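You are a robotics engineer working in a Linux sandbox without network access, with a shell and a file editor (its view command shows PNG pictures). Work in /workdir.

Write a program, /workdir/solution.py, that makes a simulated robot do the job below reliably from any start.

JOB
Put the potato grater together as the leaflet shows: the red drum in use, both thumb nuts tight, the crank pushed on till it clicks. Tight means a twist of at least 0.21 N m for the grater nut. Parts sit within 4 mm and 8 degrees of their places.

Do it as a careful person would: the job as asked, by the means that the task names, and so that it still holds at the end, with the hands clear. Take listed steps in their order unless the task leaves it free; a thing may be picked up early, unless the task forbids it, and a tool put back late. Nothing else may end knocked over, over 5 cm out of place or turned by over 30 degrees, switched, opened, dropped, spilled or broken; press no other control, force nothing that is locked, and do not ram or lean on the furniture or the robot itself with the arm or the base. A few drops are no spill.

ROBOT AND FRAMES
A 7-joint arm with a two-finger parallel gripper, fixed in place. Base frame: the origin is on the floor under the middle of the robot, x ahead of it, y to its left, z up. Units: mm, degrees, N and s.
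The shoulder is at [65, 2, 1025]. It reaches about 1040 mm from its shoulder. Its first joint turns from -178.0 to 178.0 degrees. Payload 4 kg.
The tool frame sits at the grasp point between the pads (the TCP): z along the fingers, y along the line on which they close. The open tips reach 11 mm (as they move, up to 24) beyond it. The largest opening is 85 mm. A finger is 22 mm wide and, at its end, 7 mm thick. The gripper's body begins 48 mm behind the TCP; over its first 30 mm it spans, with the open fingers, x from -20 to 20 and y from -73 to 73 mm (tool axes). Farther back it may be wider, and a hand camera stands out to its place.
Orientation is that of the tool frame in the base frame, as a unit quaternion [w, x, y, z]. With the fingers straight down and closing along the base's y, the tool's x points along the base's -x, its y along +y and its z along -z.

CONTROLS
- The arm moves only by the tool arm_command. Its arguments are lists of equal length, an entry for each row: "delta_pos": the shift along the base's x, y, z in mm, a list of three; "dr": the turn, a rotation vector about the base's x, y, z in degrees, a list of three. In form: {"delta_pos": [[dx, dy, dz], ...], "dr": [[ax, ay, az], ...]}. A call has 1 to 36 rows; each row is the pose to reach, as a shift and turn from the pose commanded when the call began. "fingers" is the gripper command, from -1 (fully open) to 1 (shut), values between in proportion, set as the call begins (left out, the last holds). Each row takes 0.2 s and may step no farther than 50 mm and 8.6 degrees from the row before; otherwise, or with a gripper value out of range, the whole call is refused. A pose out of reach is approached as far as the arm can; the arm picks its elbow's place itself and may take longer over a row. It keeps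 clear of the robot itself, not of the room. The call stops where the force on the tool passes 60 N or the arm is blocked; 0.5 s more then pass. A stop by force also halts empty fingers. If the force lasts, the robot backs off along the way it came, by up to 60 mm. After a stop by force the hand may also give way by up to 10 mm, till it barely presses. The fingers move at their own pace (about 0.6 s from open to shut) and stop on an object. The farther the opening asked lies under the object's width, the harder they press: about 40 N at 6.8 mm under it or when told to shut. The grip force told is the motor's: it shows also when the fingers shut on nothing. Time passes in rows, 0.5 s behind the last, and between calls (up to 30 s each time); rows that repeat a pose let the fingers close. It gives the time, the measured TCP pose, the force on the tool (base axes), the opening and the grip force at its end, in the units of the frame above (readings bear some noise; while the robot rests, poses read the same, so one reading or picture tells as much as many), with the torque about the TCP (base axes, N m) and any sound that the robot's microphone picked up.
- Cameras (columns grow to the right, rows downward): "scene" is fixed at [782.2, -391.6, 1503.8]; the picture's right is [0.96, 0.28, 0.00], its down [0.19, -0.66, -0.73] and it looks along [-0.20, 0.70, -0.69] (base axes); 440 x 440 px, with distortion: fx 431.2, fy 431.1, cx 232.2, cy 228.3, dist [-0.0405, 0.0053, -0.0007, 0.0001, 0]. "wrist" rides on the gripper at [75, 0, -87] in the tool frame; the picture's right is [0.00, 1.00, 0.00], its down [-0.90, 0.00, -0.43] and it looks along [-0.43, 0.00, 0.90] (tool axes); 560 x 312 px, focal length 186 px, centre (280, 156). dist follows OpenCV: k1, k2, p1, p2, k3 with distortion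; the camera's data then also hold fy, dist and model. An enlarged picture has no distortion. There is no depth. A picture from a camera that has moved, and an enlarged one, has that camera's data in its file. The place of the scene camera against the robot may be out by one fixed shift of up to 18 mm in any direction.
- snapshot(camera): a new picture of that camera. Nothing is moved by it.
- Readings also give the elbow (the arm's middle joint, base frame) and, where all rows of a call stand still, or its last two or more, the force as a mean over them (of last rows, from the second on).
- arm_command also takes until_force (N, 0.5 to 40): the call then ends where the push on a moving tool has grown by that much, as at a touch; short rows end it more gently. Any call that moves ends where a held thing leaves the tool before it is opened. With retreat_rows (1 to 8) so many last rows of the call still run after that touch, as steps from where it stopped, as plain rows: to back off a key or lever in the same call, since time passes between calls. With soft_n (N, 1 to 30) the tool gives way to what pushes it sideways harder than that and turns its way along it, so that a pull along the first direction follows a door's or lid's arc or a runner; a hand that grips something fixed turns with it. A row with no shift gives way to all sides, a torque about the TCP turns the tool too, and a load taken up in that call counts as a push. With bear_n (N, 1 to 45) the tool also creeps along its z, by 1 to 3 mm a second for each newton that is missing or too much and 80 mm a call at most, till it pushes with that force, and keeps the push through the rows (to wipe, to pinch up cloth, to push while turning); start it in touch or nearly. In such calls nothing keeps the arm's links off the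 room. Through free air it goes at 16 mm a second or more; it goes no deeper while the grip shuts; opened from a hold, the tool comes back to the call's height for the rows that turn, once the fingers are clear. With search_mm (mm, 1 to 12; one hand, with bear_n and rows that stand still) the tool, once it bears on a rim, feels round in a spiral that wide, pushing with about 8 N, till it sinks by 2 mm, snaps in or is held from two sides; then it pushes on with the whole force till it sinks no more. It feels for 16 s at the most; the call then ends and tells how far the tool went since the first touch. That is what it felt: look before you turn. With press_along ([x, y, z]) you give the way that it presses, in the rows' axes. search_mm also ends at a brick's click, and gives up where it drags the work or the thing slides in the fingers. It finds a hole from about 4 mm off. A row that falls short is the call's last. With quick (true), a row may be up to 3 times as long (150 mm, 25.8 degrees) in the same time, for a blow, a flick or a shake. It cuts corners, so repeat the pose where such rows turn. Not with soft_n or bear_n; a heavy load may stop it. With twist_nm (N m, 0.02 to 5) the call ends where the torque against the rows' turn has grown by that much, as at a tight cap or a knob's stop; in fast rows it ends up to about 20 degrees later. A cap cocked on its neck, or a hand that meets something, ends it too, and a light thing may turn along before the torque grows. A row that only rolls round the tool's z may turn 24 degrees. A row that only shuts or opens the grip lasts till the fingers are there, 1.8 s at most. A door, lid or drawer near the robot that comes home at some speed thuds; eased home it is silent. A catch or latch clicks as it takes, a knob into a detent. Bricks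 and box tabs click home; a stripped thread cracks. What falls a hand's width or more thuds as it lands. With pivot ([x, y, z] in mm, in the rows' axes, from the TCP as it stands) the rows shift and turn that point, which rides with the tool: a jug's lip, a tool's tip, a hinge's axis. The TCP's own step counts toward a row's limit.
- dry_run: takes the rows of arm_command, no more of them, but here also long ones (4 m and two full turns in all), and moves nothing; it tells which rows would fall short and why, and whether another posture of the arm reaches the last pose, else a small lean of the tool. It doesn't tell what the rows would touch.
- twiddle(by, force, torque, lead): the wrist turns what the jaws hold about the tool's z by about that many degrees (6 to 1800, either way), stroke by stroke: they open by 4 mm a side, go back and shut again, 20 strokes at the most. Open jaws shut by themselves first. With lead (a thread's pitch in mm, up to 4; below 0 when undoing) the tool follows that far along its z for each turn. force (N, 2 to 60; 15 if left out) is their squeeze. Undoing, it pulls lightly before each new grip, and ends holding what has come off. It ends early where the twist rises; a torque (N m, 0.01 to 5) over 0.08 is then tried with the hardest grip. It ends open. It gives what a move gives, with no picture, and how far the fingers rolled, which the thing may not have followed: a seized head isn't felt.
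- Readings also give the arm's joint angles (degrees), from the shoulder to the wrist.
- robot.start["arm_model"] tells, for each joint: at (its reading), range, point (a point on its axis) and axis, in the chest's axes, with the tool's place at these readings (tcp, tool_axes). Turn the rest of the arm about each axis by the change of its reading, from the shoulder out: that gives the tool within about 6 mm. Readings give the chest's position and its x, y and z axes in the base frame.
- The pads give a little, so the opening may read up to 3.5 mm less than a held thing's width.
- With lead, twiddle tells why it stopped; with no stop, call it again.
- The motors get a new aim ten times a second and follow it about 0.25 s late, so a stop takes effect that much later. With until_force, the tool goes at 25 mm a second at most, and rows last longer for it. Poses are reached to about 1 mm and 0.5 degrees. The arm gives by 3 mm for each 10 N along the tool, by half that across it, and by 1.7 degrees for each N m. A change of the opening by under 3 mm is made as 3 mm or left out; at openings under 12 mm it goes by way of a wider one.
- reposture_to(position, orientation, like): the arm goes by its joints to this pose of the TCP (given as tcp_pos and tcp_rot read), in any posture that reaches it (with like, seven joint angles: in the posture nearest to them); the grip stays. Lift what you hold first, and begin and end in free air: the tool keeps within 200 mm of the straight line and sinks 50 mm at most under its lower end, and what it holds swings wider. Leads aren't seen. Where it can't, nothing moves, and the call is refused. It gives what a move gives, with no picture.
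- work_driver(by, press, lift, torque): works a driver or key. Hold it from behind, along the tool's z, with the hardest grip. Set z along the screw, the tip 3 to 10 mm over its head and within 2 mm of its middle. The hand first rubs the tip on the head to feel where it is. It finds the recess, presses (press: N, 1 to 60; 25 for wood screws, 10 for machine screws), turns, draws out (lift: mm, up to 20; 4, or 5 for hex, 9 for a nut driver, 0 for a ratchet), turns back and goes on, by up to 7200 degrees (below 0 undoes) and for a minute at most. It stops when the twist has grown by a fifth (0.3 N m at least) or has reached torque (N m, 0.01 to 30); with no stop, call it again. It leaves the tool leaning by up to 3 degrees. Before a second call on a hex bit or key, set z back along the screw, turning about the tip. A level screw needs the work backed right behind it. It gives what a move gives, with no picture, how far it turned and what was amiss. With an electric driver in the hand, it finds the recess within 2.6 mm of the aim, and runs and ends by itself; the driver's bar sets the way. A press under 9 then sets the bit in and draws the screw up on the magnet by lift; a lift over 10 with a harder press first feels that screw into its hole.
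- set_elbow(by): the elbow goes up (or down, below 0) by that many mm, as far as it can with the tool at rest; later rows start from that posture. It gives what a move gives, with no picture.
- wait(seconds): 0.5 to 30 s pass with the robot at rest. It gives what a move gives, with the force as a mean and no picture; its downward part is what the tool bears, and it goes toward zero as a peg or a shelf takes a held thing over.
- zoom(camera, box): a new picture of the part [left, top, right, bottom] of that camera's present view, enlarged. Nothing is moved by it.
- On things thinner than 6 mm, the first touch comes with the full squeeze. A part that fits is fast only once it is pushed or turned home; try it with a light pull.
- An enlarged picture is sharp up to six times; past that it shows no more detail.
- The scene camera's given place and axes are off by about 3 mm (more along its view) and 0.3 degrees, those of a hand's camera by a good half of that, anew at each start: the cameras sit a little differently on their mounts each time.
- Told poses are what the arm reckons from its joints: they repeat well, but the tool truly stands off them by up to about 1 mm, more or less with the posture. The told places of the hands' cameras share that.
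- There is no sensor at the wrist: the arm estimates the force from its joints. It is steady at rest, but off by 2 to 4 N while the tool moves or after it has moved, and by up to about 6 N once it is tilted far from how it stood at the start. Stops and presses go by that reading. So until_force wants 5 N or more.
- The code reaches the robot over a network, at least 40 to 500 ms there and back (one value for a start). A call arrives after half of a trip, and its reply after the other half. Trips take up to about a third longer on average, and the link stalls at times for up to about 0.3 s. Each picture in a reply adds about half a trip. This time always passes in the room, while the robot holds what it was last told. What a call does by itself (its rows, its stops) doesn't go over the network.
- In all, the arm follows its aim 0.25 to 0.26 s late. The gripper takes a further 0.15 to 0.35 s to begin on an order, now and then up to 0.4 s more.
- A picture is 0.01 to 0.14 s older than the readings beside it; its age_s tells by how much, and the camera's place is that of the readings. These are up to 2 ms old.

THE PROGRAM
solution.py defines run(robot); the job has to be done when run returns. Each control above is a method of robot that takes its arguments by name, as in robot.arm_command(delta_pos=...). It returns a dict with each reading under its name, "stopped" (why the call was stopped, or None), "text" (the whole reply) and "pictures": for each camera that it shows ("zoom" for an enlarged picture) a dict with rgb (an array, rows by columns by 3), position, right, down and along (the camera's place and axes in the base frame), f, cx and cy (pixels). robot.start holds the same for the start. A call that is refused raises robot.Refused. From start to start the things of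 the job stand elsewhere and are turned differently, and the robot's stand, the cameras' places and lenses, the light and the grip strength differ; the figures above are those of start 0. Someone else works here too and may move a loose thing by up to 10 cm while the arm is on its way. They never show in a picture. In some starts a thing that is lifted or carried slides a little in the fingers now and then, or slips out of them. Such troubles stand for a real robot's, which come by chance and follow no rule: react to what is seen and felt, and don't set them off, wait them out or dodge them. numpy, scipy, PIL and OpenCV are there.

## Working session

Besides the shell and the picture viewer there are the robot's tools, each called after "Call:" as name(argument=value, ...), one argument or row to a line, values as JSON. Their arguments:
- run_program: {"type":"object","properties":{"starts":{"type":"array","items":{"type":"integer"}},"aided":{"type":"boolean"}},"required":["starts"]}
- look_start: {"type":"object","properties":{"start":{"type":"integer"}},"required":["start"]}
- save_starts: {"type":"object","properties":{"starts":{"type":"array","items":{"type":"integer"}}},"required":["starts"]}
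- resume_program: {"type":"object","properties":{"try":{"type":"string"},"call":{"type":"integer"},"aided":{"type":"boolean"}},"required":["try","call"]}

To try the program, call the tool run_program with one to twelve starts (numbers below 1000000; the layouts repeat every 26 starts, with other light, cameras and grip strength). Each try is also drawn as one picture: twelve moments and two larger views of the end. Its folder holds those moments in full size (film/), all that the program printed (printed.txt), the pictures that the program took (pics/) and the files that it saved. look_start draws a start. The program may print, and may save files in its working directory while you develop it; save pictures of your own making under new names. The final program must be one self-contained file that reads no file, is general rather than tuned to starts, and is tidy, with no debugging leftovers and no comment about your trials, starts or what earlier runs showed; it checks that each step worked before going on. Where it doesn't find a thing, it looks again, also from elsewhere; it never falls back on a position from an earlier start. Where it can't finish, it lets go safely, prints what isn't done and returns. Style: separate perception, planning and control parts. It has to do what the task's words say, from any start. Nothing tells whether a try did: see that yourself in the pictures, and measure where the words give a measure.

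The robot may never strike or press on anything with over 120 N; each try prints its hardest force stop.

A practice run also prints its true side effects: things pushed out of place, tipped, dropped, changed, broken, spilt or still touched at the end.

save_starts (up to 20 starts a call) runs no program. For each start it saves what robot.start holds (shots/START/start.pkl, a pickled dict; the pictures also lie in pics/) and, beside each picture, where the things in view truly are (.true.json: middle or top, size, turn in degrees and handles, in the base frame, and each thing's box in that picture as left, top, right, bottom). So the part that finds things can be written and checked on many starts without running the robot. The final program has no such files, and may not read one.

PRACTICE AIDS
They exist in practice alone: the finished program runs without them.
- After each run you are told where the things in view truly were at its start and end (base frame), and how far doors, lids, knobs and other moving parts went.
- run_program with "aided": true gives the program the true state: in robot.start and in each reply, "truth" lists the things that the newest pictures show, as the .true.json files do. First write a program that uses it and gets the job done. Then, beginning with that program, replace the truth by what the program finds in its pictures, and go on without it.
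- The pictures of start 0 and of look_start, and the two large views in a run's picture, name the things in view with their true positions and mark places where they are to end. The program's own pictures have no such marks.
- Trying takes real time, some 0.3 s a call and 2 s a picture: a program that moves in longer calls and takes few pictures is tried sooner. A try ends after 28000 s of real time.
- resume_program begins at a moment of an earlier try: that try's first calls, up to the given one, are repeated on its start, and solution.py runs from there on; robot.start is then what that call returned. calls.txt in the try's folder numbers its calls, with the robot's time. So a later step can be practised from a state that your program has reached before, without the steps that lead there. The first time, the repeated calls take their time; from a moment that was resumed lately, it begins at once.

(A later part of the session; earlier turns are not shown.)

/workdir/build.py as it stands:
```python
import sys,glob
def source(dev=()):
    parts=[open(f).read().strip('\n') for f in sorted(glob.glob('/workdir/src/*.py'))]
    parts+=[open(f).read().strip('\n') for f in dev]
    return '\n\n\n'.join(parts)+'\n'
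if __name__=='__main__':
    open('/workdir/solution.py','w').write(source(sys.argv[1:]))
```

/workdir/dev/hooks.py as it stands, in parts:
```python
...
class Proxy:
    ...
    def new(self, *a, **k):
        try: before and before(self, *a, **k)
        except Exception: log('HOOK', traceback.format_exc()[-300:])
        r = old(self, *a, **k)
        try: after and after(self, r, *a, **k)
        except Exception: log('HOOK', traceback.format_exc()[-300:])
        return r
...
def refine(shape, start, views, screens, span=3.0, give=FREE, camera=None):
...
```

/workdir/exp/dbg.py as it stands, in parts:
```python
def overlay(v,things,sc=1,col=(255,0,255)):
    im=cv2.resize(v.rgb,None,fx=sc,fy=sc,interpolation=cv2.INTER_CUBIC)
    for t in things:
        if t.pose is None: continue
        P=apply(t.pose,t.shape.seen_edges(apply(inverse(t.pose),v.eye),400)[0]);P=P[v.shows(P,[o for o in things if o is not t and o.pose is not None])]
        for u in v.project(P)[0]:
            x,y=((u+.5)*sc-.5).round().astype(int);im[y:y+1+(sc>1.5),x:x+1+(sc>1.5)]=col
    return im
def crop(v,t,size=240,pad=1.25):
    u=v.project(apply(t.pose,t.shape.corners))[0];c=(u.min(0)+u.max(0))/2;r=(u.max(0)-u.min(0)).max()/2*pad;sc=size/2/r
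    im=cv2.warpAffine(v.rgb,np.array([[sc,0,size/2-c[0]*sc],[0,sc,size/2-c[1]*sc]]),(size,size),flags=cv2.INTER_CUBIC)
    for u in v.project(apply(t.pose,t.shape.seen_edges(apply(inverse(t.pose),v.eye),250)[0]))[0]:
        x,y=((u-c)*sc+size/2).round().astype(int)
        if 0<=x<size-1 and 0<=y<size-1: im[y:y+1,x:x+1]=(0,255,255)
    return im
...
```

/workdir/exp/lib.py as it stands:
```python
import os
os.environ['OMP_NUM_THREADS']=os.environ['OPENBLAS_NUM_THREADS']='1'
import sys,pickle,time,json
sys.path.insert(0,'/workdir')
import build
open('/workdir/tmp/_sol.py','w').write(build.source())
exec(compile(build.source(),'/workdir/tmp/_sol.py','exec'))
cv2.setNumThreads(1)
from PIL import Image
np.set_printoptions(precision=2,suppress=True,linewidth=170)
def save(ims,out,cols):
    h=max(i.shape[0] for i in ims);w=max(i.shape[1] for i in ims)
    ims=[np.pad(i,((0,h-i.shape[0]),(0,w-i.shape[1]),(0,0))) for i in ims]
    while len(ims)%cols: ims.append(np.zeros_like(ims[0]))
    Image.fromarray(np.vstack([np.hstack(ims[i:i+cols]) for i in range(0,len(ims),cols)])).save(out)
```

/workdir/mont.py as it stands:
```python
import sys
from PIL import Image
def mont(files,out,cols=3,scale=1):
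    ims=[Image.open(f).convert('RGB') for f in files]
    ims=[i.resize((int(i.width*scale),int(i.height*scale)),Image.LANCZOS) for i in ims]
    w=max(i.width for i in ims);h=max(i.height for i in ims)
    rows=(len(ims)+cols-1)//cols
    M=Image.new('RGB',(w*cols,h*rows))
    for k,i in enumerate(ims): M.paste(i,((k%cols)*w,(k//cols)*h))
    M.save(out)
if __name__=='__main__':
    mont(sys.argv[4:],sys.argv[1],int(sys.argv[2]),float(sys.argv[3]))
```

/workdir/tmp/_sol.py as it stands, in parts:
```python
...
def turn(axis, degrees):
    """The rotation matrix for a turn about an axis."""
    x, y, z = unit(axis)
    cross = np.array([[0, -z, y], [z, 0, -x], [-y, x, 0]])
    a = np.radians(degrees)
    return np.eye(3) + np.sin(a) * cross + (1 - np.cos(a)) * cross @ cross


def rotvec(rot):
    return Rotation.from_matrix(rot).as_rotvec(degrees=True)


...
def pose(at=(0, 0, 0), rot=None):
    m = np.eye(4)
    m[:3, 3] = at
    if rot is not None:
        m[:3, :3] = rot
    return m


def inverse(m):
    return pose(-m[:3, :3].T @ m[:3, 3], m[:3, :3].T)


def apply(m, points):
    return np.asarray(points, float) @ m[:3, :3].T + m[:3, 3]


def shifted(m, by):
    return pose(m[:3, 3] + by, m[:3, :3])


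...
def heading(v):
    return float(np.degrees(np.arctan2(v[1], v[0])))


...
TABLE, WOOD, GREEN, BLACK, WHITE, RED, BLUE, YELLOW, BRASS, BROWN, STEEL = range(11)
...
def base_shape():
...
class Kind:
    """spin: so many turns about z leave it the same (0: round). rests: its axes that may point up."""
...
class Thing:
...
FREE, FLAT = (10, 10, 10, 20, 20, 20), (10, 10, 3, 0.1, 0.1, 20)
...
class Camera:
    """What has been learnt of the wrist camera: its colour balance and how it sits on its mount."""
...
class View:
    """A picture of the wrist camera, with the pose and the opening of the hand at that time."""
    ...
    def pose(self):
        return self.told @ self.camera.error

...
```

```bash
cd /workdir; ls runs/014_start12 runs/014_start12/film; python3 lg.py 014_start12 38 60 -a -q
```

```text
runs/014_start12:
calls.txt
film
film.png
log.txt
o043_calibrate_base.jpg
o050_search_plate.jpg
o053_take_plate.jpg
o057_measure_load_plate.jpg
pics
printed.txt
solution.py
state043.pkl
state057.pkl
views.pkl

runs/014_start12/film:
00_0s.png
01_14s.png
02_19s.png
03_24s.png
04_55s.png
05_61s.png
06_66s.png
07_74s.png
08_79s.png
09_85s.png
10_91s.png
11_92s.png
== runs/014_start12/log.txt
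39  . 16 [486.2 231.7 940.3] F [0.3 -1.0 0.3] w 85.3 q [-18 48 -61 84 17 68 83] 
42  . 5 [495.9 218.6 953.1] F [0.2 -0.5 0.8] w 85.3 q [31 28 7 87 -4 65 99] 
43 calibrate base q0.66 e0.57 c0.82 s20.7 moved [-0.1 -0.4 1.4] [-0. 0. 0.1] [0.2 0.4 1.4] z[-0.0 -0.0 1.0]
43 CAL [-0.5 0.7 -0.6] [0.03 0.04 0.12] 742.0857520398097 [517.5 182.5 809.6]
43 STEP plate
44  . 9 [216.3 318.7 904.5] F [1.4 -0.3 1.5] w 85.3 q [64 17 0 116 0 48 60] 
47  . 22 [223.6 312.3 904.0] F [0.0 -0.3 0.6] w 85.3 q [89 18 34 117 -14 48 -73] 
50 search plate 2 q0.66 e0.54 c0.88 s5.3 ([218.1 314.1 798.5]) 2 [226.9 -237.5 11.7] z[-0.02 0.03 1.0])
50 review blue drum q0.54 e0.52 c0.58 s6.2
50 review brush q0.62 e0.55 c0.75 s3.3
50 PLAN plate (plate (0.0) open 26 w 8 tcp [0.  0.  74.5]) lean 2 0)
51  . 1 {fingers: 0.39} [223.6 312.3 904.1] F [-0.2 -0.5 0.8] w 26.3 q [89 18 34 117 -14 48 -73] 
52  . 12 [220.2 313.0 873.1] F [0.4 -0.8 2.5] w 26.3 q [75 20 17 119 -12 42 -10] 
53 take plate q0.83 e0.87 c0.76 s3.2 moved [0.4 -0.2 -0.4] [-0.1 -2.4 0. ] [225. -236.4 11.3] z[0.02 0.01 1.0]
53 take plate q0.68 e0.57 c0.87 s5.6 moved [-0.2 0.1 0.2] [-0.2 -0.1 -0.2] [227.1 -237.5 11.9] z[-0.02 0.02 1.0]
54  . 12 {until_force: 9} [218.6 314.2 828.7] F [1.0 0.1 2.0] w 26.3 q [72 26 14 122 -15 34 -7] 
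55  . 1 {fingers: 1.0} [218.7 314.1 828.6] F [1.0 -0.2 1.4] w 7.9 q [72 26 14 122 -15 33 -7] 
56  . 6 [218.8 314.0 866.9] F [0.7 -0.6 0.2] w 7.9 q [74 21 16 120 -12 41 -10] 
57 measure_load plate q0.82 e0.79 c0.88 s2.7 moved [-1.5 -0.9 -2.8] [0.3 -0.5 2.8] [228.1 -237.2 47.3] z[-0.01 0.02 1.0]
57 Traceback (most recent call last):
57 STEP 
57 real 192 cpu 26
```

```bash
cd /workdir; python3 mont.py tmp/m.png 3 1 runs/014_start12/film/07_74s.png runs/014_start12/film/08_79s.png runs/014_start12/film/09_85s.png; grep -E "^\[(4[3-9]|5[0-7]) " runs/014_start12/log.txt | cut -c1-120; tail -20 runs/014_start12/calls.txt | cut -c1-200
```

```text
[43 71s] calibrate base q0.66 e0.57 c0.82 s20.7 moved [-0.1 -0.4  1.4] [-0.   0.   0.1] [0.2 0.4 1.4] z[-0.0, -0.0, 1.0]
[43 71s] CAL [-0.5  0.7 -0.6] [0.03, 0.04, 0.12] 742.0857520398097 [517.5 182.5 809.6]
[43 71s] STEP plate
[44 74s]   . arm_com 9  [216.3, 318.7, 904.5] F [1.4, -0.3, 1.5] M [0.11, 0.1, 0.12] w 85.3 q [ 64  17   0 116   0  48  
[47 79s]   . arm_com 22  [223.6, 312.3, 904.0] F [0.0, -0.3, 0.6] M [-0.03, 0.01, 0.11] w 85.3 q [ 89  18  34 117 -14  4
[48 80s]   . set_elb 0 {'by': 120} [223.7, 312.3, 904.1] F [-0.2, -0.5, 0.8] M [-0.02, -0.02, 0.11] w 85.3 q [ 89  18  3
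[50 80s] search plate 2 q0.66 e0.54 c0.88 s5.3 (array([218.1, 314.1, 798.5]), 2, '[ 226.9 -237.5   11.7] z[-0.02, 0.03, 
[50 80s] review blue drum q0.54 e0.52 c0.58 s6.2
[50 80s] review brush q0.62 e0.55 c0.75 s3.3
[50 80s] PLAN plate ('plate', np.float64(0.0), 'open', 26, 'w', 8, 'tcp', array([ 0. ,  0. , 74.5]), 'lean', 2, 0)
[51 82s]   . arm_com 1 {'fingers': 0.39} [223.6, 312.3, 904.1] F [-0.2, -0.5, 0.8] M [-0.01, -0.03, 0.11] w 26.3 q [ 89 
[52 85s]   . arm_com 12  [220.2, 313.0, 873.1] F [0.4, -0.8, 2.5] M [0.2, 0.03, 0.13] w 26.3 q [ 75  20  17 119 -12  42 
[53 85s] take plate q0.83 e0.87 c0.76 s3.2 moved [ 0.4 -0.2 -0.4] [-0.1 -2.4  0. ] [ 225.  -236.4   11.3] z[0.02, 0.01, 
[53 85s] take plate q0.68 e0.57 c0.87 s5.6 moved [-0.2  0.1  0.2] [-0.2 -0.1 -0.2] [ 227.1 -237.5   11.9] z[-0.02, 0.02,
[54 88s]   . arm_com 12 {'until_force': 9} [218.6, 314.2, 828.7] F [1.0, 0.1, 2.0] M [0.1, 0.05, 0.1] w 26.3 q [ 72  26 
[55 90s]   . arm_com 1 {'fingers': 1.0} [218.7, 314.1, 828.6] F [1.0, -0.2, 1.4] M [0.02, 0.15, 0.15] w 7.9 q [ 72  26  
[56 92s]   . arm_com 6  [218.8, 314.0, 866.9] F [0.7, -0.6, 0.2] M [0.08, -0.02, 0.09] w 7.9 q [ 74  21  16 120 -12  41 
[57 92s] measure_load plate q0.82 e0.79 c0.88 s2.7 moved [-1.5 -0.9 -2.8] [ 0.3 -0.5  2.8] [ 228.1 -237.2   47.3] z[-0.0
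[57 92s] Traceback (most recent call last):
[57 92s] STEP 
[57 92s] real 192 cpu 26
38 62.3 s zoom
39 66.2 s arm_command
40 68.9 s set_elbow
41 69.0 s zoom
42 70.7 s arm_command
43 70.7 s zoom
44 73.6 s arm_command
45 73.7 s zoom
46 73.8 s zoom
47 78.9 s arm_command
48 79.8 s set_elbow
49 79.9 s zoom
50 80.0 s zoom
51 82.3 s arm_command
52 85.3 s arm_command
53 85.4 s zoom
54 88.5 s arm_command
55 89.7 s arm_command
56 91.5 s arm_command
57 91.6 s zoom
```

View /workdir/tmp/m.png

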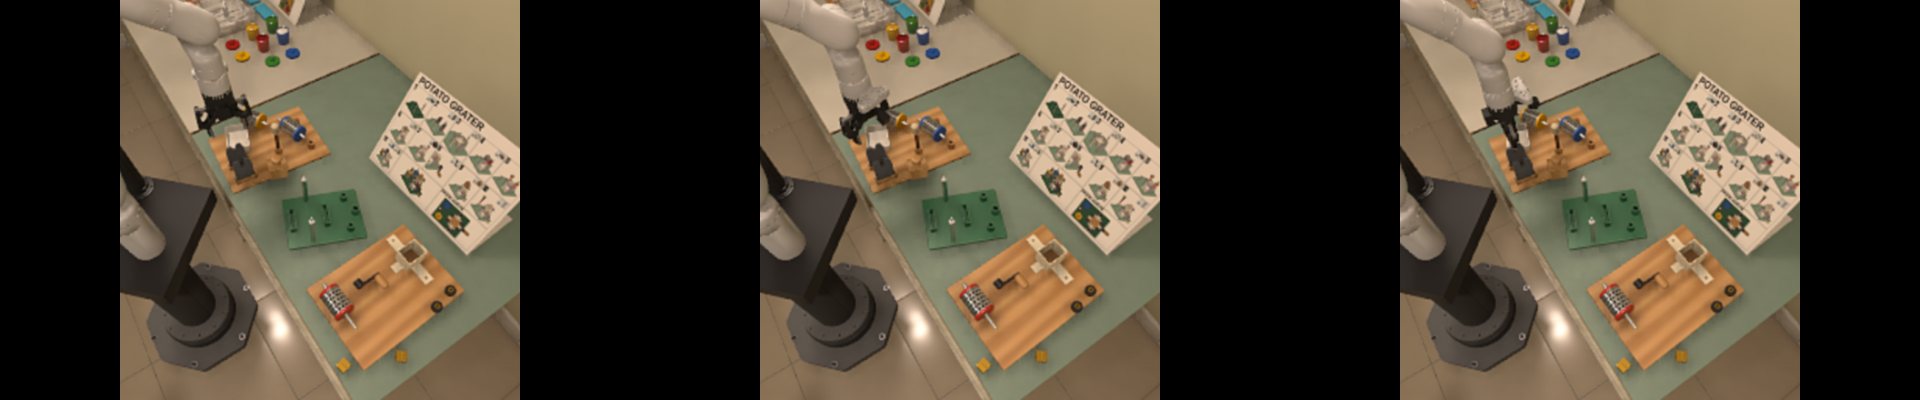

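```bash
cd /workdir; python3 - <<'E'
from PIL import Image
import glob
fs=['06_66s','07_74s','08_79s','09_85s','10_91s','11_92s']
ims=[Image.open(f'runs/014_start12/film/{f}.png') for f in fs]
print(ims[0].size)
out=Image.new('RGB',(3*560,2*520))
for i,im in enumerate(ims):
    out.paste(im.crop((180,90,320,220)).resize((560,520),Image.BICUBIC),((i%3)*560,(i//3)*520))
out.save('tmp/m.png')
E
ls runs/014_start12/pics | tail -20
```

```text
(640, 400)
039_zoom.json
039_zoom.png
043_zoom.json
043_zoom.png
047_zoom.json
047_zoom.png
049_zoom.json
049_zoom.png
052_zoom.json
052_zoom.png
053_zoom.json
053_zoom.png
057_zoom.json
057_zoom.png
058_zoom.json
058_zoom.png
062_zoom.json
062_zoom.png
067_zoom.json
067_zoom.png
```

View /workdir/tmp/m.png

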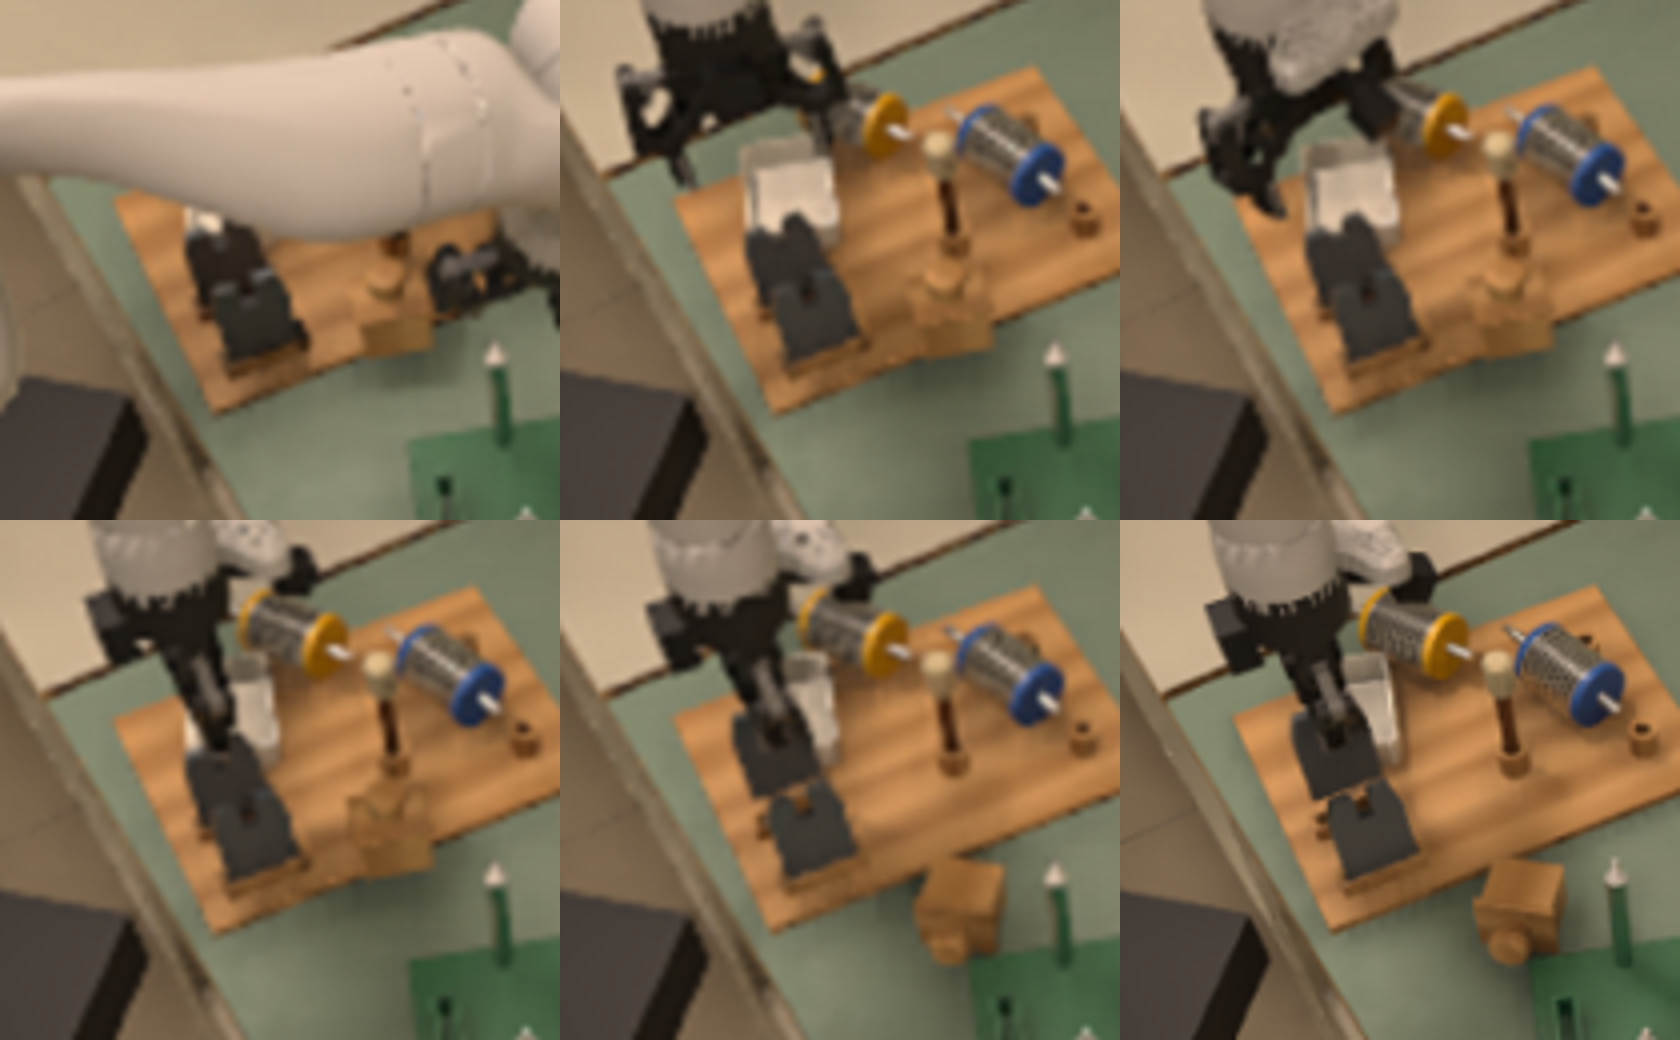

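View /workdir/runs/014_start12/o043_calibrate_base.jpg

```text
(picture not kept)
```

```bash
cd /workdir; grep -h -E "calibrate|CAL" runs/014_start*/log.txt | cut -c1-110; cat runs/014_start12/pics/043_zoom.json
```

```text
[43 69s] calibrate base q0.87 e0.88 c0.84 s20.7 moved [-0.3 -1.  -1.4] [ 0.   0.  -0.1] [-0.4  0.9 -1.4] z[-0.
[43 69s] CAL [ 0.7 -1.3  0.6] [-0.04, 0.01, 0.05] 741.1784560557154 [549.4 333.5 808.7]
[44 71s] calibrate base q0.88 e0.89 c0.85 s20.8 moved [0.2 0.6 1.1] [ 0.   0.1 -0.1] [ 0.6 -0.3  1.1] z[-0.0, 
[44 71s] CAL [ 0.2 -0.3 -1.2] [-0.05, -0.1, 0.12] 740.2546726436672 [ 384.5 -168.2  807.8]
[43 63s] calibrate base q0.86 e0.89 c0.80 s21.3 moved [ 0.   0.8 -0.8] [-0.  0.  0.] [-0.3  0.7 -0.8] z[0.0, 0
[43 63s] CAL [-0.9 -0.8  0.9] [-0.06, 0.2, 0.06] 741.461886106351 [ 440.4 -163.6  809. ]
[43 67s] calibrate base q0.80 e0.79 c0.82 s21.2 moved [ 0.  -0.3 -1.3] [-0.  0. -0.] [ 0.2 -0.3 -1.3] z[0.0, 0
[43 67s] CAL [-0.9  0.2  0.7] [0.05, 0.04, 0.04] 741.5219359143767 [ 456.2 -213.   809. ]
[43 71s] calibrate base q0.66 e0.57 c0.82 s20.7 moved [-0.1 -0.4  1.4] [-0.   0.   0.1] [0.2 0.4 1.4] z[-0.0, 
[43 71s] CAL [-0.5  0.7 -0.6] [0.03, 0.04, 0.12] 742.0857520398097 [517.5 182.5 809.6]
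[44 76s] calibrate base q0.86 e0.89 c0.81 s20.3 moved [ 1.6  0.  -0.1] [0.1 0.1 0. ] [ 0.8 -1.2 -0.1] z[-0.0, 
[44 76s] CAL [-1.8 -0.2  0.1] [-0.05, 0.05, 0.07] 740.5435134225863 [ 338.8 -142.2  808. ]
[43 70s] calibrate base q0.78 e0.74 c0.84 s21.4 moved [ 0.1 -1.2 -1.2] [ 0. -0. -0.] [ 0.6 -1.1 -1.2] z[-0.0, 
[43 70s] CAL [-0.4 -0.6 -0.3] [0.01, -0.06, -0.09] 740.6089184966638 [ 492.8 -100.8  808.1]
[43 66s] calibrate base q0.73 e0.68 c0.82 s20.3 moved [ 0.  -0.8  0.4] [ 0.1  0.  -0.1] [-0.7 -0.2  0.4] z[-0.
[43 66s] CAL [-0.9  0.2  0. ] [0.0, 0.04, 0.08] 741.5518974875199 [ 462.1 -192.3  809.1]
[74 98s] calibrate base q0.86 e0.88 c0.84 s19.8 moved [-0.1  0.3 -0.5] [-0.   0.  -0.1] [ 0.3 -0.  -0.5] z[0.0
[74 98s] CAL [ 0.2 -0.8  0.4] [-0.08, -0.03, 0.09] 740.6476476182985 [513.2 201.6 808.1]
[43 70s] calibrate base q0.72 e0.66 c0.82 s20.4 moved [ 0.6 -0.4 -0.6] [-0.   0.  -0.1] [ 0.7 -0.1 -0.6] z[-0.
[43 70s] CAL [ 0.7 -0.3 -0.4] [-0.05, -0.15, -0.08] 740.9713795560946 [520.  283.8 808.5]
[74 103s] calibrate base q0.68 e0.59 c0.84 s20.7 moved [-0.4 -0.3  0.7] [0. 0. 0.] [ 0.2 -0.5  0.7] z[0.0, 0.0
[74 103s] CAL [0.2 0.1 0.2] [-0.02, 0.11, 0.05] 739.9106270874621 [531.2 315.2 807.4]
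[43 75s] calibrate base q0.70 e0.62 c0.85 s20.5 moved [ 0.1 -0.3 -0.5] [-0.   0.   0.1] [ 0.3  0.1 -0.5] z[-0.
[43 75s] CAL [ 0.2 -0.4 -0.2] [-0.08, -0.11, -0.17] 741.048586127278 [438.8 -79.7 808.5]
{"position": [625.1, 226.4, 1041.2], "right": [0.3678, -0.9299, 0.0064], "down": [-0.8421, -0.3302, 0.4267], "along": [-0.3946, -0.1623, -0.9044], "f": 369.0, "cx": 280.5, "cy": 177.9, "age_s": 0.021}
```

```bash
cd /workdir; cat > exp/c1.py <<'E'
exec(open('/workdir/exp/lib.py').read());exec(open('/workdir/exp/dbg.py').read())
import glob
def load_views(run,cam):
    out=[]
    for rec in pickle.load(open(f'runs/{run}/views.pkl','rb')):
        c,p,tool,op=rec[:4]
        v=View(dict(p,rgb=cv2.imdecode(p['png'],1)),tool,op,cam);v.call=c;v.age=p.get('age_s');v.rec=rec;out.append(v)
    return out
if __name__=='__main__':
  for n in sys.argv[1:]:
    run=f'014_start{n}';f=sorted(glob.glob(f'runs/{run}/state*.pkl'))[0];st=pickle.load(open(f,'rb'));c0=int(f[-7:-4])
    cam=Camera();cam.balance=st['balance'];V=[v for v in load_views(run,cam) if v.call<=c0 and v.width==560]
    T=[t for t in json.load(open(f'shots/{n}/pics/000_scene.true.json'))['things'] if t['name']=='grater base'][0]
    B=st['poses'][0];sh=base_shape();print(n,T['centre'],T['yaw'],apply(B,sh.middle),heading(B[:3,0]))
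    for v in V:
        f=refine(sh,B,[v],[],6,FREE);f=refine(sh,f.pose,[v],[],2,FREE);d=apply(f.pose,sh.middle)-apply(B,sh.middle)
        print(' ',v.call,v.age,f'{v.focal:.0f}',v.centre,f'e{f.edges:.2f}','cam',v.pose[:3,:3].T@d,'rot',rotvec(f.pose[:3,:3]@B[:3,:3].T)@v.pose[:3,:3],'mount',(inverse(v.tool)@v.told)[:3,3])
E
python3 exp/c1.py 12 8 0 5
```

```text
12 [515.0, 180.0, 807.0] -158.0 [517.52 182.48 809.59] -157.45696464524084
  33 0.043 363 [293.  163.2] e0.80 cam [ 0.37 -0.85  1.33] rot [-0.19 -0.06 -0.07] mount [ 75.    -0.11 -87.7 ]
  35 0.046 344 [278.8  24.2] e0.74 cam [0.71 0.22 4.42] rot [-1.01 -0.39 -0.11] mount [ 74.9    0.15 -87.58]
  38 0.021 369 [280.  177.4] e0.77 cam [0.21 2.61 1.33] rot [ 0.11 -0.31 -0.01] mount [ 74.89  -0.02 -87.79]
  41 0.038 346 [278.8  22.2] e0.51 cam [-0.49  2.03  4.9 ] rot [-1.16  0.34  0.27] mount [ 75.46  -0.11 -87.67]
  43 0.046 370 [270.6 156. ] e0.63 cam [-3.33  0.26  8.05] rot [-0.98  0.44  0.38] mount [ 75.18  -0.14 -87.48]
8 [529.0, 313.0, 807.0] -81.0 [531.21 315.21 807.41] -81.21168752625093
  64 0.03 300 [275.1 176.7] e0.42 cam [-0.16  1.83 -2.46] rot [ 1.78 -1.45 -0.99] mount [ 75.2    0.01 -87.92]
  67 0.048 307 [286.3  54.4] e0.50 cam [-2.1   0.11 -4.37] rot [ 1.65  0.83 -0.25] mount [ 75.24  -0.15 -87.67]
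  69 0.02 315 [275.5 164. ] e0.59 cam [-1.71  0.49 -1.51] rot [0.23 0.58 0.5 ] mount [ 74.94  -0.04 -87.53]
  72 0.047 352 [263.7  53. ] e0.85 cam [-0.4  -0.39  0.14] rot [-0.29 -0.14 -0.1 ] mount [ 75.23  -0.   -87.7 ]
  74 0.026 377 [264.5 207.5] e0.82 cam [-0.77 -0.3   0.42] rot [-0.27 -0.09 -0.02] mount [ 75.23   0.07 -87.27]
0 [550.0, 334.0, 807.0] 133.0 [549.38 333.5  808.68] 132.68267462145457
  33 0.093 318 [282.6 180.9] e0.89 cam [-0.82  1.05 -0.81] rot [-0.05  0.12 -0.02] mount [ 75.07   0.07 -87.71]
  35 0.121 311 [265.6  51.3] e0.90 cam [-0.65  1.5  -0.81] rot [ 0.23  0.02 -0.05] mount [ 75.22  -0.14 -87.85]
  38 0.113 356 [291.6 148.5] e0.89 cam [-0.63  1.19 -0.77] rot [ 0.1  -0.17 -0.08] mount [ 74.52   0.06 -87.65]
  41 0.111 385 [276.1  40.2] e0.87 cam [-0.51  1.27 -0.28] rot [-0.01 -0.01 -0.09] mount [ 75.44   0.18 -87.63]
  43 0.094 416 [279.1 197.8] e0.85 cam [-0.99  1.02 -0.23] rot [ 0.09 -0.01 -0.04] mount [ 75.21  -0.39 -87.58]Traceback (most recent call last):
  File "/workdir/exp/c1.py", line 11, in <module>
    run=f'014_start{n}';f=sorted(glob.glob(f'runs/{run}/state*.pkl'))[0];st=pickle.load(open(f,'rb'));c0=int(f[-7:-4])
                          ~~~~~~~~~~~~~~~~~~~~~~~~~~~~~~~~~~~~~~~~~~~^^^
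IndexError: list index out of range
```

```bash
cd /workdir; python3 - <<'E'
import json
for n in range(13):
    T=json.load(open(f'shots/{n}/pics/000_scene.true.json'))['things']
    print(n,[(t['size']) for t in T if t['name']=='grater base'], {k:v for k,v in json.load(open(f'shots/{n}/pics/000_wrist.json')).items() if k not in('position','right','down','along')})
E
cat > exp/c2.py <<'E'
exec(open('/workdir/exp/c1.py').read().split("if __name__")[0])
ims=[]
for n,c in ((8,64),(8,67),(12,41),(12,43)):
    run=f'014_start{n}';f=sorted(glob.glob(f'runs/{run}/state*.pkl'))[0];st=pickle.load(open(f,'rb'))
    cam=Camera();cam.balance=st['balance'];v=[v for v in load_views(run,cam) if v.call==c][0]
    B=st['poses'][0];k=Kind(base_shape(),GREEN,1,(Z,));f=refine(k.shape,B,[v],[],6,FREE)
    ims.append(overlay(v,[Thing('b',k,f.pose)],2)[:520,160:1000])
save(ims,'tmp/m.png',2)
E
python3 exp/c2.py
```

```text
0 [[220.0, 164.0, 135.0]] {'f': 186.5, 'cx': 280.0, 'cy': 156.0, 'age_s': 0.09}
1 [[220.0, 164.0, 135.0]] {'f': 186.5, 'cx': 280.0, 'cy': 156.0, 'age_s': 0.083}
2 [[220.0, 164.0, 135.0]] {'f': 186.5, 'cx': 280.0, 'cy': 156.0, 'age_s': 0.04}
3 [[220.0, 164.0, 135.0]] {'f': 186.5, 'cx': 280.0, 'cy': 156.0, 'age_s': 0.036}
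4 [[220.0, 164.0, 135.0]] {'f': 186.5, 'cx': 280.0, 'cy': 156.0, 'age_s': 0.049}
5 [[220.0, 164.0, 135.0]] {'f': 186.5, 'cx': 280.0, 'cy': 156.0, 'age_s': 0.03}
6 [[220.0, 164.0, 135.0]] {'f': 186.5, 'cx': 280.0, 'cy': 156.0, 'age_s': 0.041}
7 [[220.0, 164.0, 135.0]] {'f': 186.5, 'cx': 280.0, 'cy': 156.0, 'age_s': 0.047}
8 [[220.0, 164.0, 135.0]] {'f': 186.5, 'cx': 280.0, 'cy': 156.0, 'age_s': 0.051}
9 [[220.0, 164.0, 135.0]] {'f': 186.5, 'cx': 280.0, 'cy': 156.0, 'age_s': 0.015}
10 [[220.0, 164.0, 135.0]] {'f': 186.5, 'cx': 280.0, 'cy': 156.0, 'age_s': 0.035}
11 [[220.0, 164.0, 135.0]] {'f': 186.5, 'cx': 280.0, 'cy': 156.0, 'age_s': 0.014}
12 [[220.0, 164.0, 135.0]] {'f': 186.5, 'cx': 280.0, 'cy': 156.0, 'age_s': 0.031}
```

View /workdir/tmp/m.png

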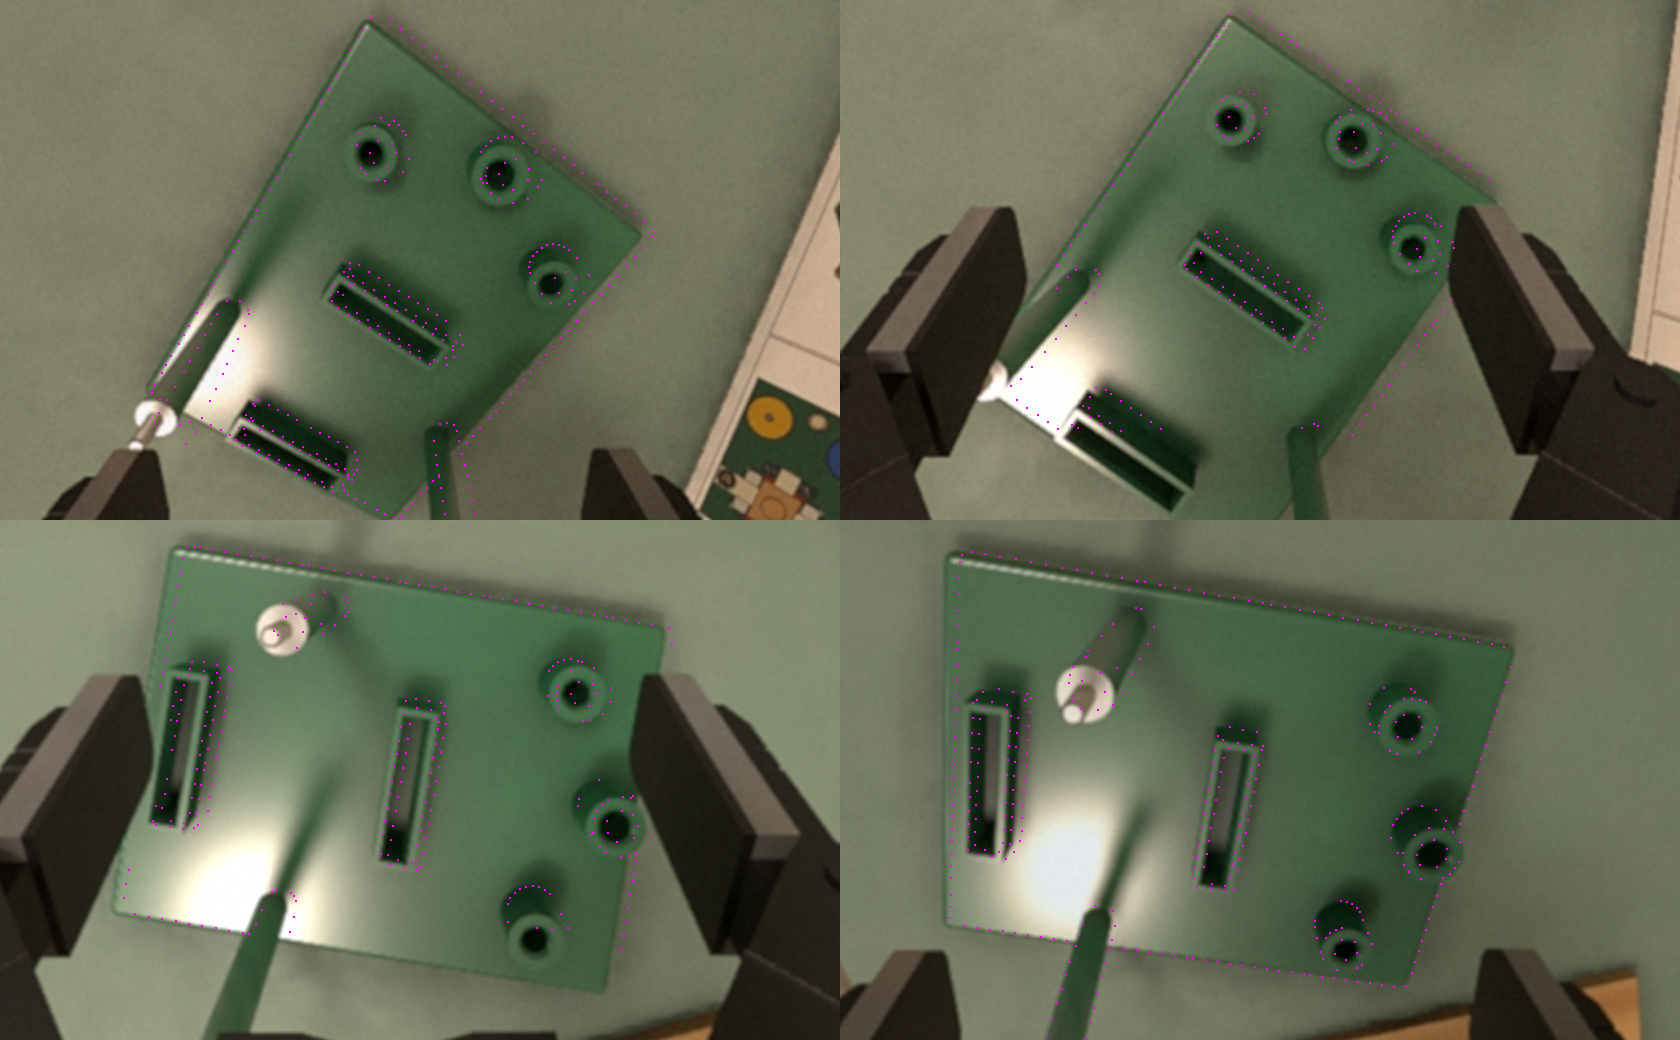

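```bash
cd /workdir; cat > exp/c3.py <<'E'
exec(open('/workdir/exp/c1.py').read().split("if __name__")[0])
for n in sys.argv[1:]:
    run=f'014_start{n}';f=sorted(glob.glob(f'runs/{run}/state*.pkl'))[0];st=pickle.load(open(f,'rb'));c0=int(f[-7:-4])
    cam=Camera();cam.balance=st['balance'];V=[v for v in load_views(run,cam) if v.call<=c0 and v.width==560]
    T=[t for t in json.load(open(f'shots/{n}/pics/000_scene.true.json'))['things'] if t['name']=='grater base'][0]
    B=pose((*T['centre'][:2],740),turn(Z,T['yaw']));sh=base_shape();print(n,st['poses'][0][:3,3]-B[:3,3])
    for v in V:
        fs=[refine(sh,shifted(B,(x,y,0)),[v],[],2.5,FREE) for x in (-4,0,4) for y in (-4,0,4)];f=max(fs,key=lambda f:f.edges);f=refine(sh,f.pose,[v],[],1.5,FREE);d=apply(f.pose,sh.middle)-apply(B,sh.middle)
        print(' ',v.call,v.age,f'e{f.edges:.2f}','world',d,'cam',v.pose[:3,:3].T@d,'rot',rotvec(f.pose[:3,:3]@B[:3,:3].T)@v.pose[:3,:3])
E
python3 exp/c3.py 12 8 7 9
```

```text
12 [2.46 2.46 2.09]
  33 0.043 e0.79 world [ 2.35  2.38 -0.15] cam [-2.78  1.6   0.93] rot [-0.32 -0.03 -0.57]
  35 0.046 e0.70 world [1.89 2.3  1.  ] cam [-2.33  1.87 -0.97] rot [-0.57  0.09 -0.17]
  38 0.021 e0.77 world [-0.14  1.21  2.03] cam [-1.16  0.58 -1.98] rot [ 0.06 -0.07 -0.51]
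  41 0.038 e0.83 world [ 0.91 -1.3   1.2 ] cam [ 0.08  1.6  -1.19] rot [-0.27 -0.52 -0.34]
  43 0.046 e0.76 world [ 0.9  -2.1  -0.03] cam [-0.34  2.03  0.98] rot [-0.5  -0.13 -0.53]
8 [ 2.21  2.23 -0.09]
  64 0.03 e0.84 world [-1.8  -2.82  0.33] cam [-3.25  0.86  0.05] rot [ 0.13 -0.57  0.13]
  67 0.048 e0.87 world [-1.99 -3.3  -0.54] cam [-3.72  0.99  0.53] rot [ 0.35 -0.03  0.31]
  69 0.02 e0.81 world [-2.65  2.16  0.3 ] cam [-3.27  1.03  0.16] rot [ 0.07 -0.49  0.13]
  72 0.047 e0.67 world [ 3.27  4.2  -5.49] cam [-4.69  2.49  5.51] rot [-0.47 -0.04  0.17]
  74 0.026 e0.82 world [ 2.93  2.52 -0.68] cam [-3.7   0.71  1.09] rot [-0.24 -0.14  0.16]
7 [-3.03  0.7   0.97]
  33 0.022 e0.92 world [-2.91  1.2   1.09] cam [ 2.24  2.46 -0.02] rot [ 0.18  0.45 -0.14]
  35 0.02 e0.88 world [-2.89  1.1   0.41] cam [ 2.27  2.11 -0.4 ] rot [ 0.22  0.32 -0.29]
  38 0.047 e0.86 world [-2.97 -2.65  0.73] cam [0.7  3.85 1.02] rot [-0.29  0.15 -0.29]
  41 0.021 e0.93 world [ 0.96 -1.01  0.42] cam [ 0.04  1.4  -0.4 ] rot [-0.07 -0.13 -0.28]
  43 0.032 e0.79 world [ 1.99 -1.48 -2.73] cam [0.48 1.02 3.51] rot [-1.19  0.34 -0.07]
9 [-2.2   2.24  1.05]
  33 0.042 e0.88 world [-2.34  2.6   0.38] cam [3.13 1.57 0.31] rot [0.02 0.19 0.27]
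  35 0.035 e0.88 world [-2.02  2.3   0.8 ] cam [ 2.74  1.39 -0.78] rot [0.21 0.09 0.2 ]
  38 0.032 e0.81 world [-2.4  -1.09  0.67] cam [1.56 2.2  0.3 ] rot [-0.1   0.03  0.1 ]
  41 0.027 e0.92 world [ 1.37 -0.31  0.17] cam [ 1.38  0.27 -0.17] rot [ 0.17 -0.28  0.19]
  43 0.033 e0.91 world [ 1.12 -0.13  0.63] cam [ 1.13  0.36 -0.53] rot [-0.16 -0.15  0.08]
```

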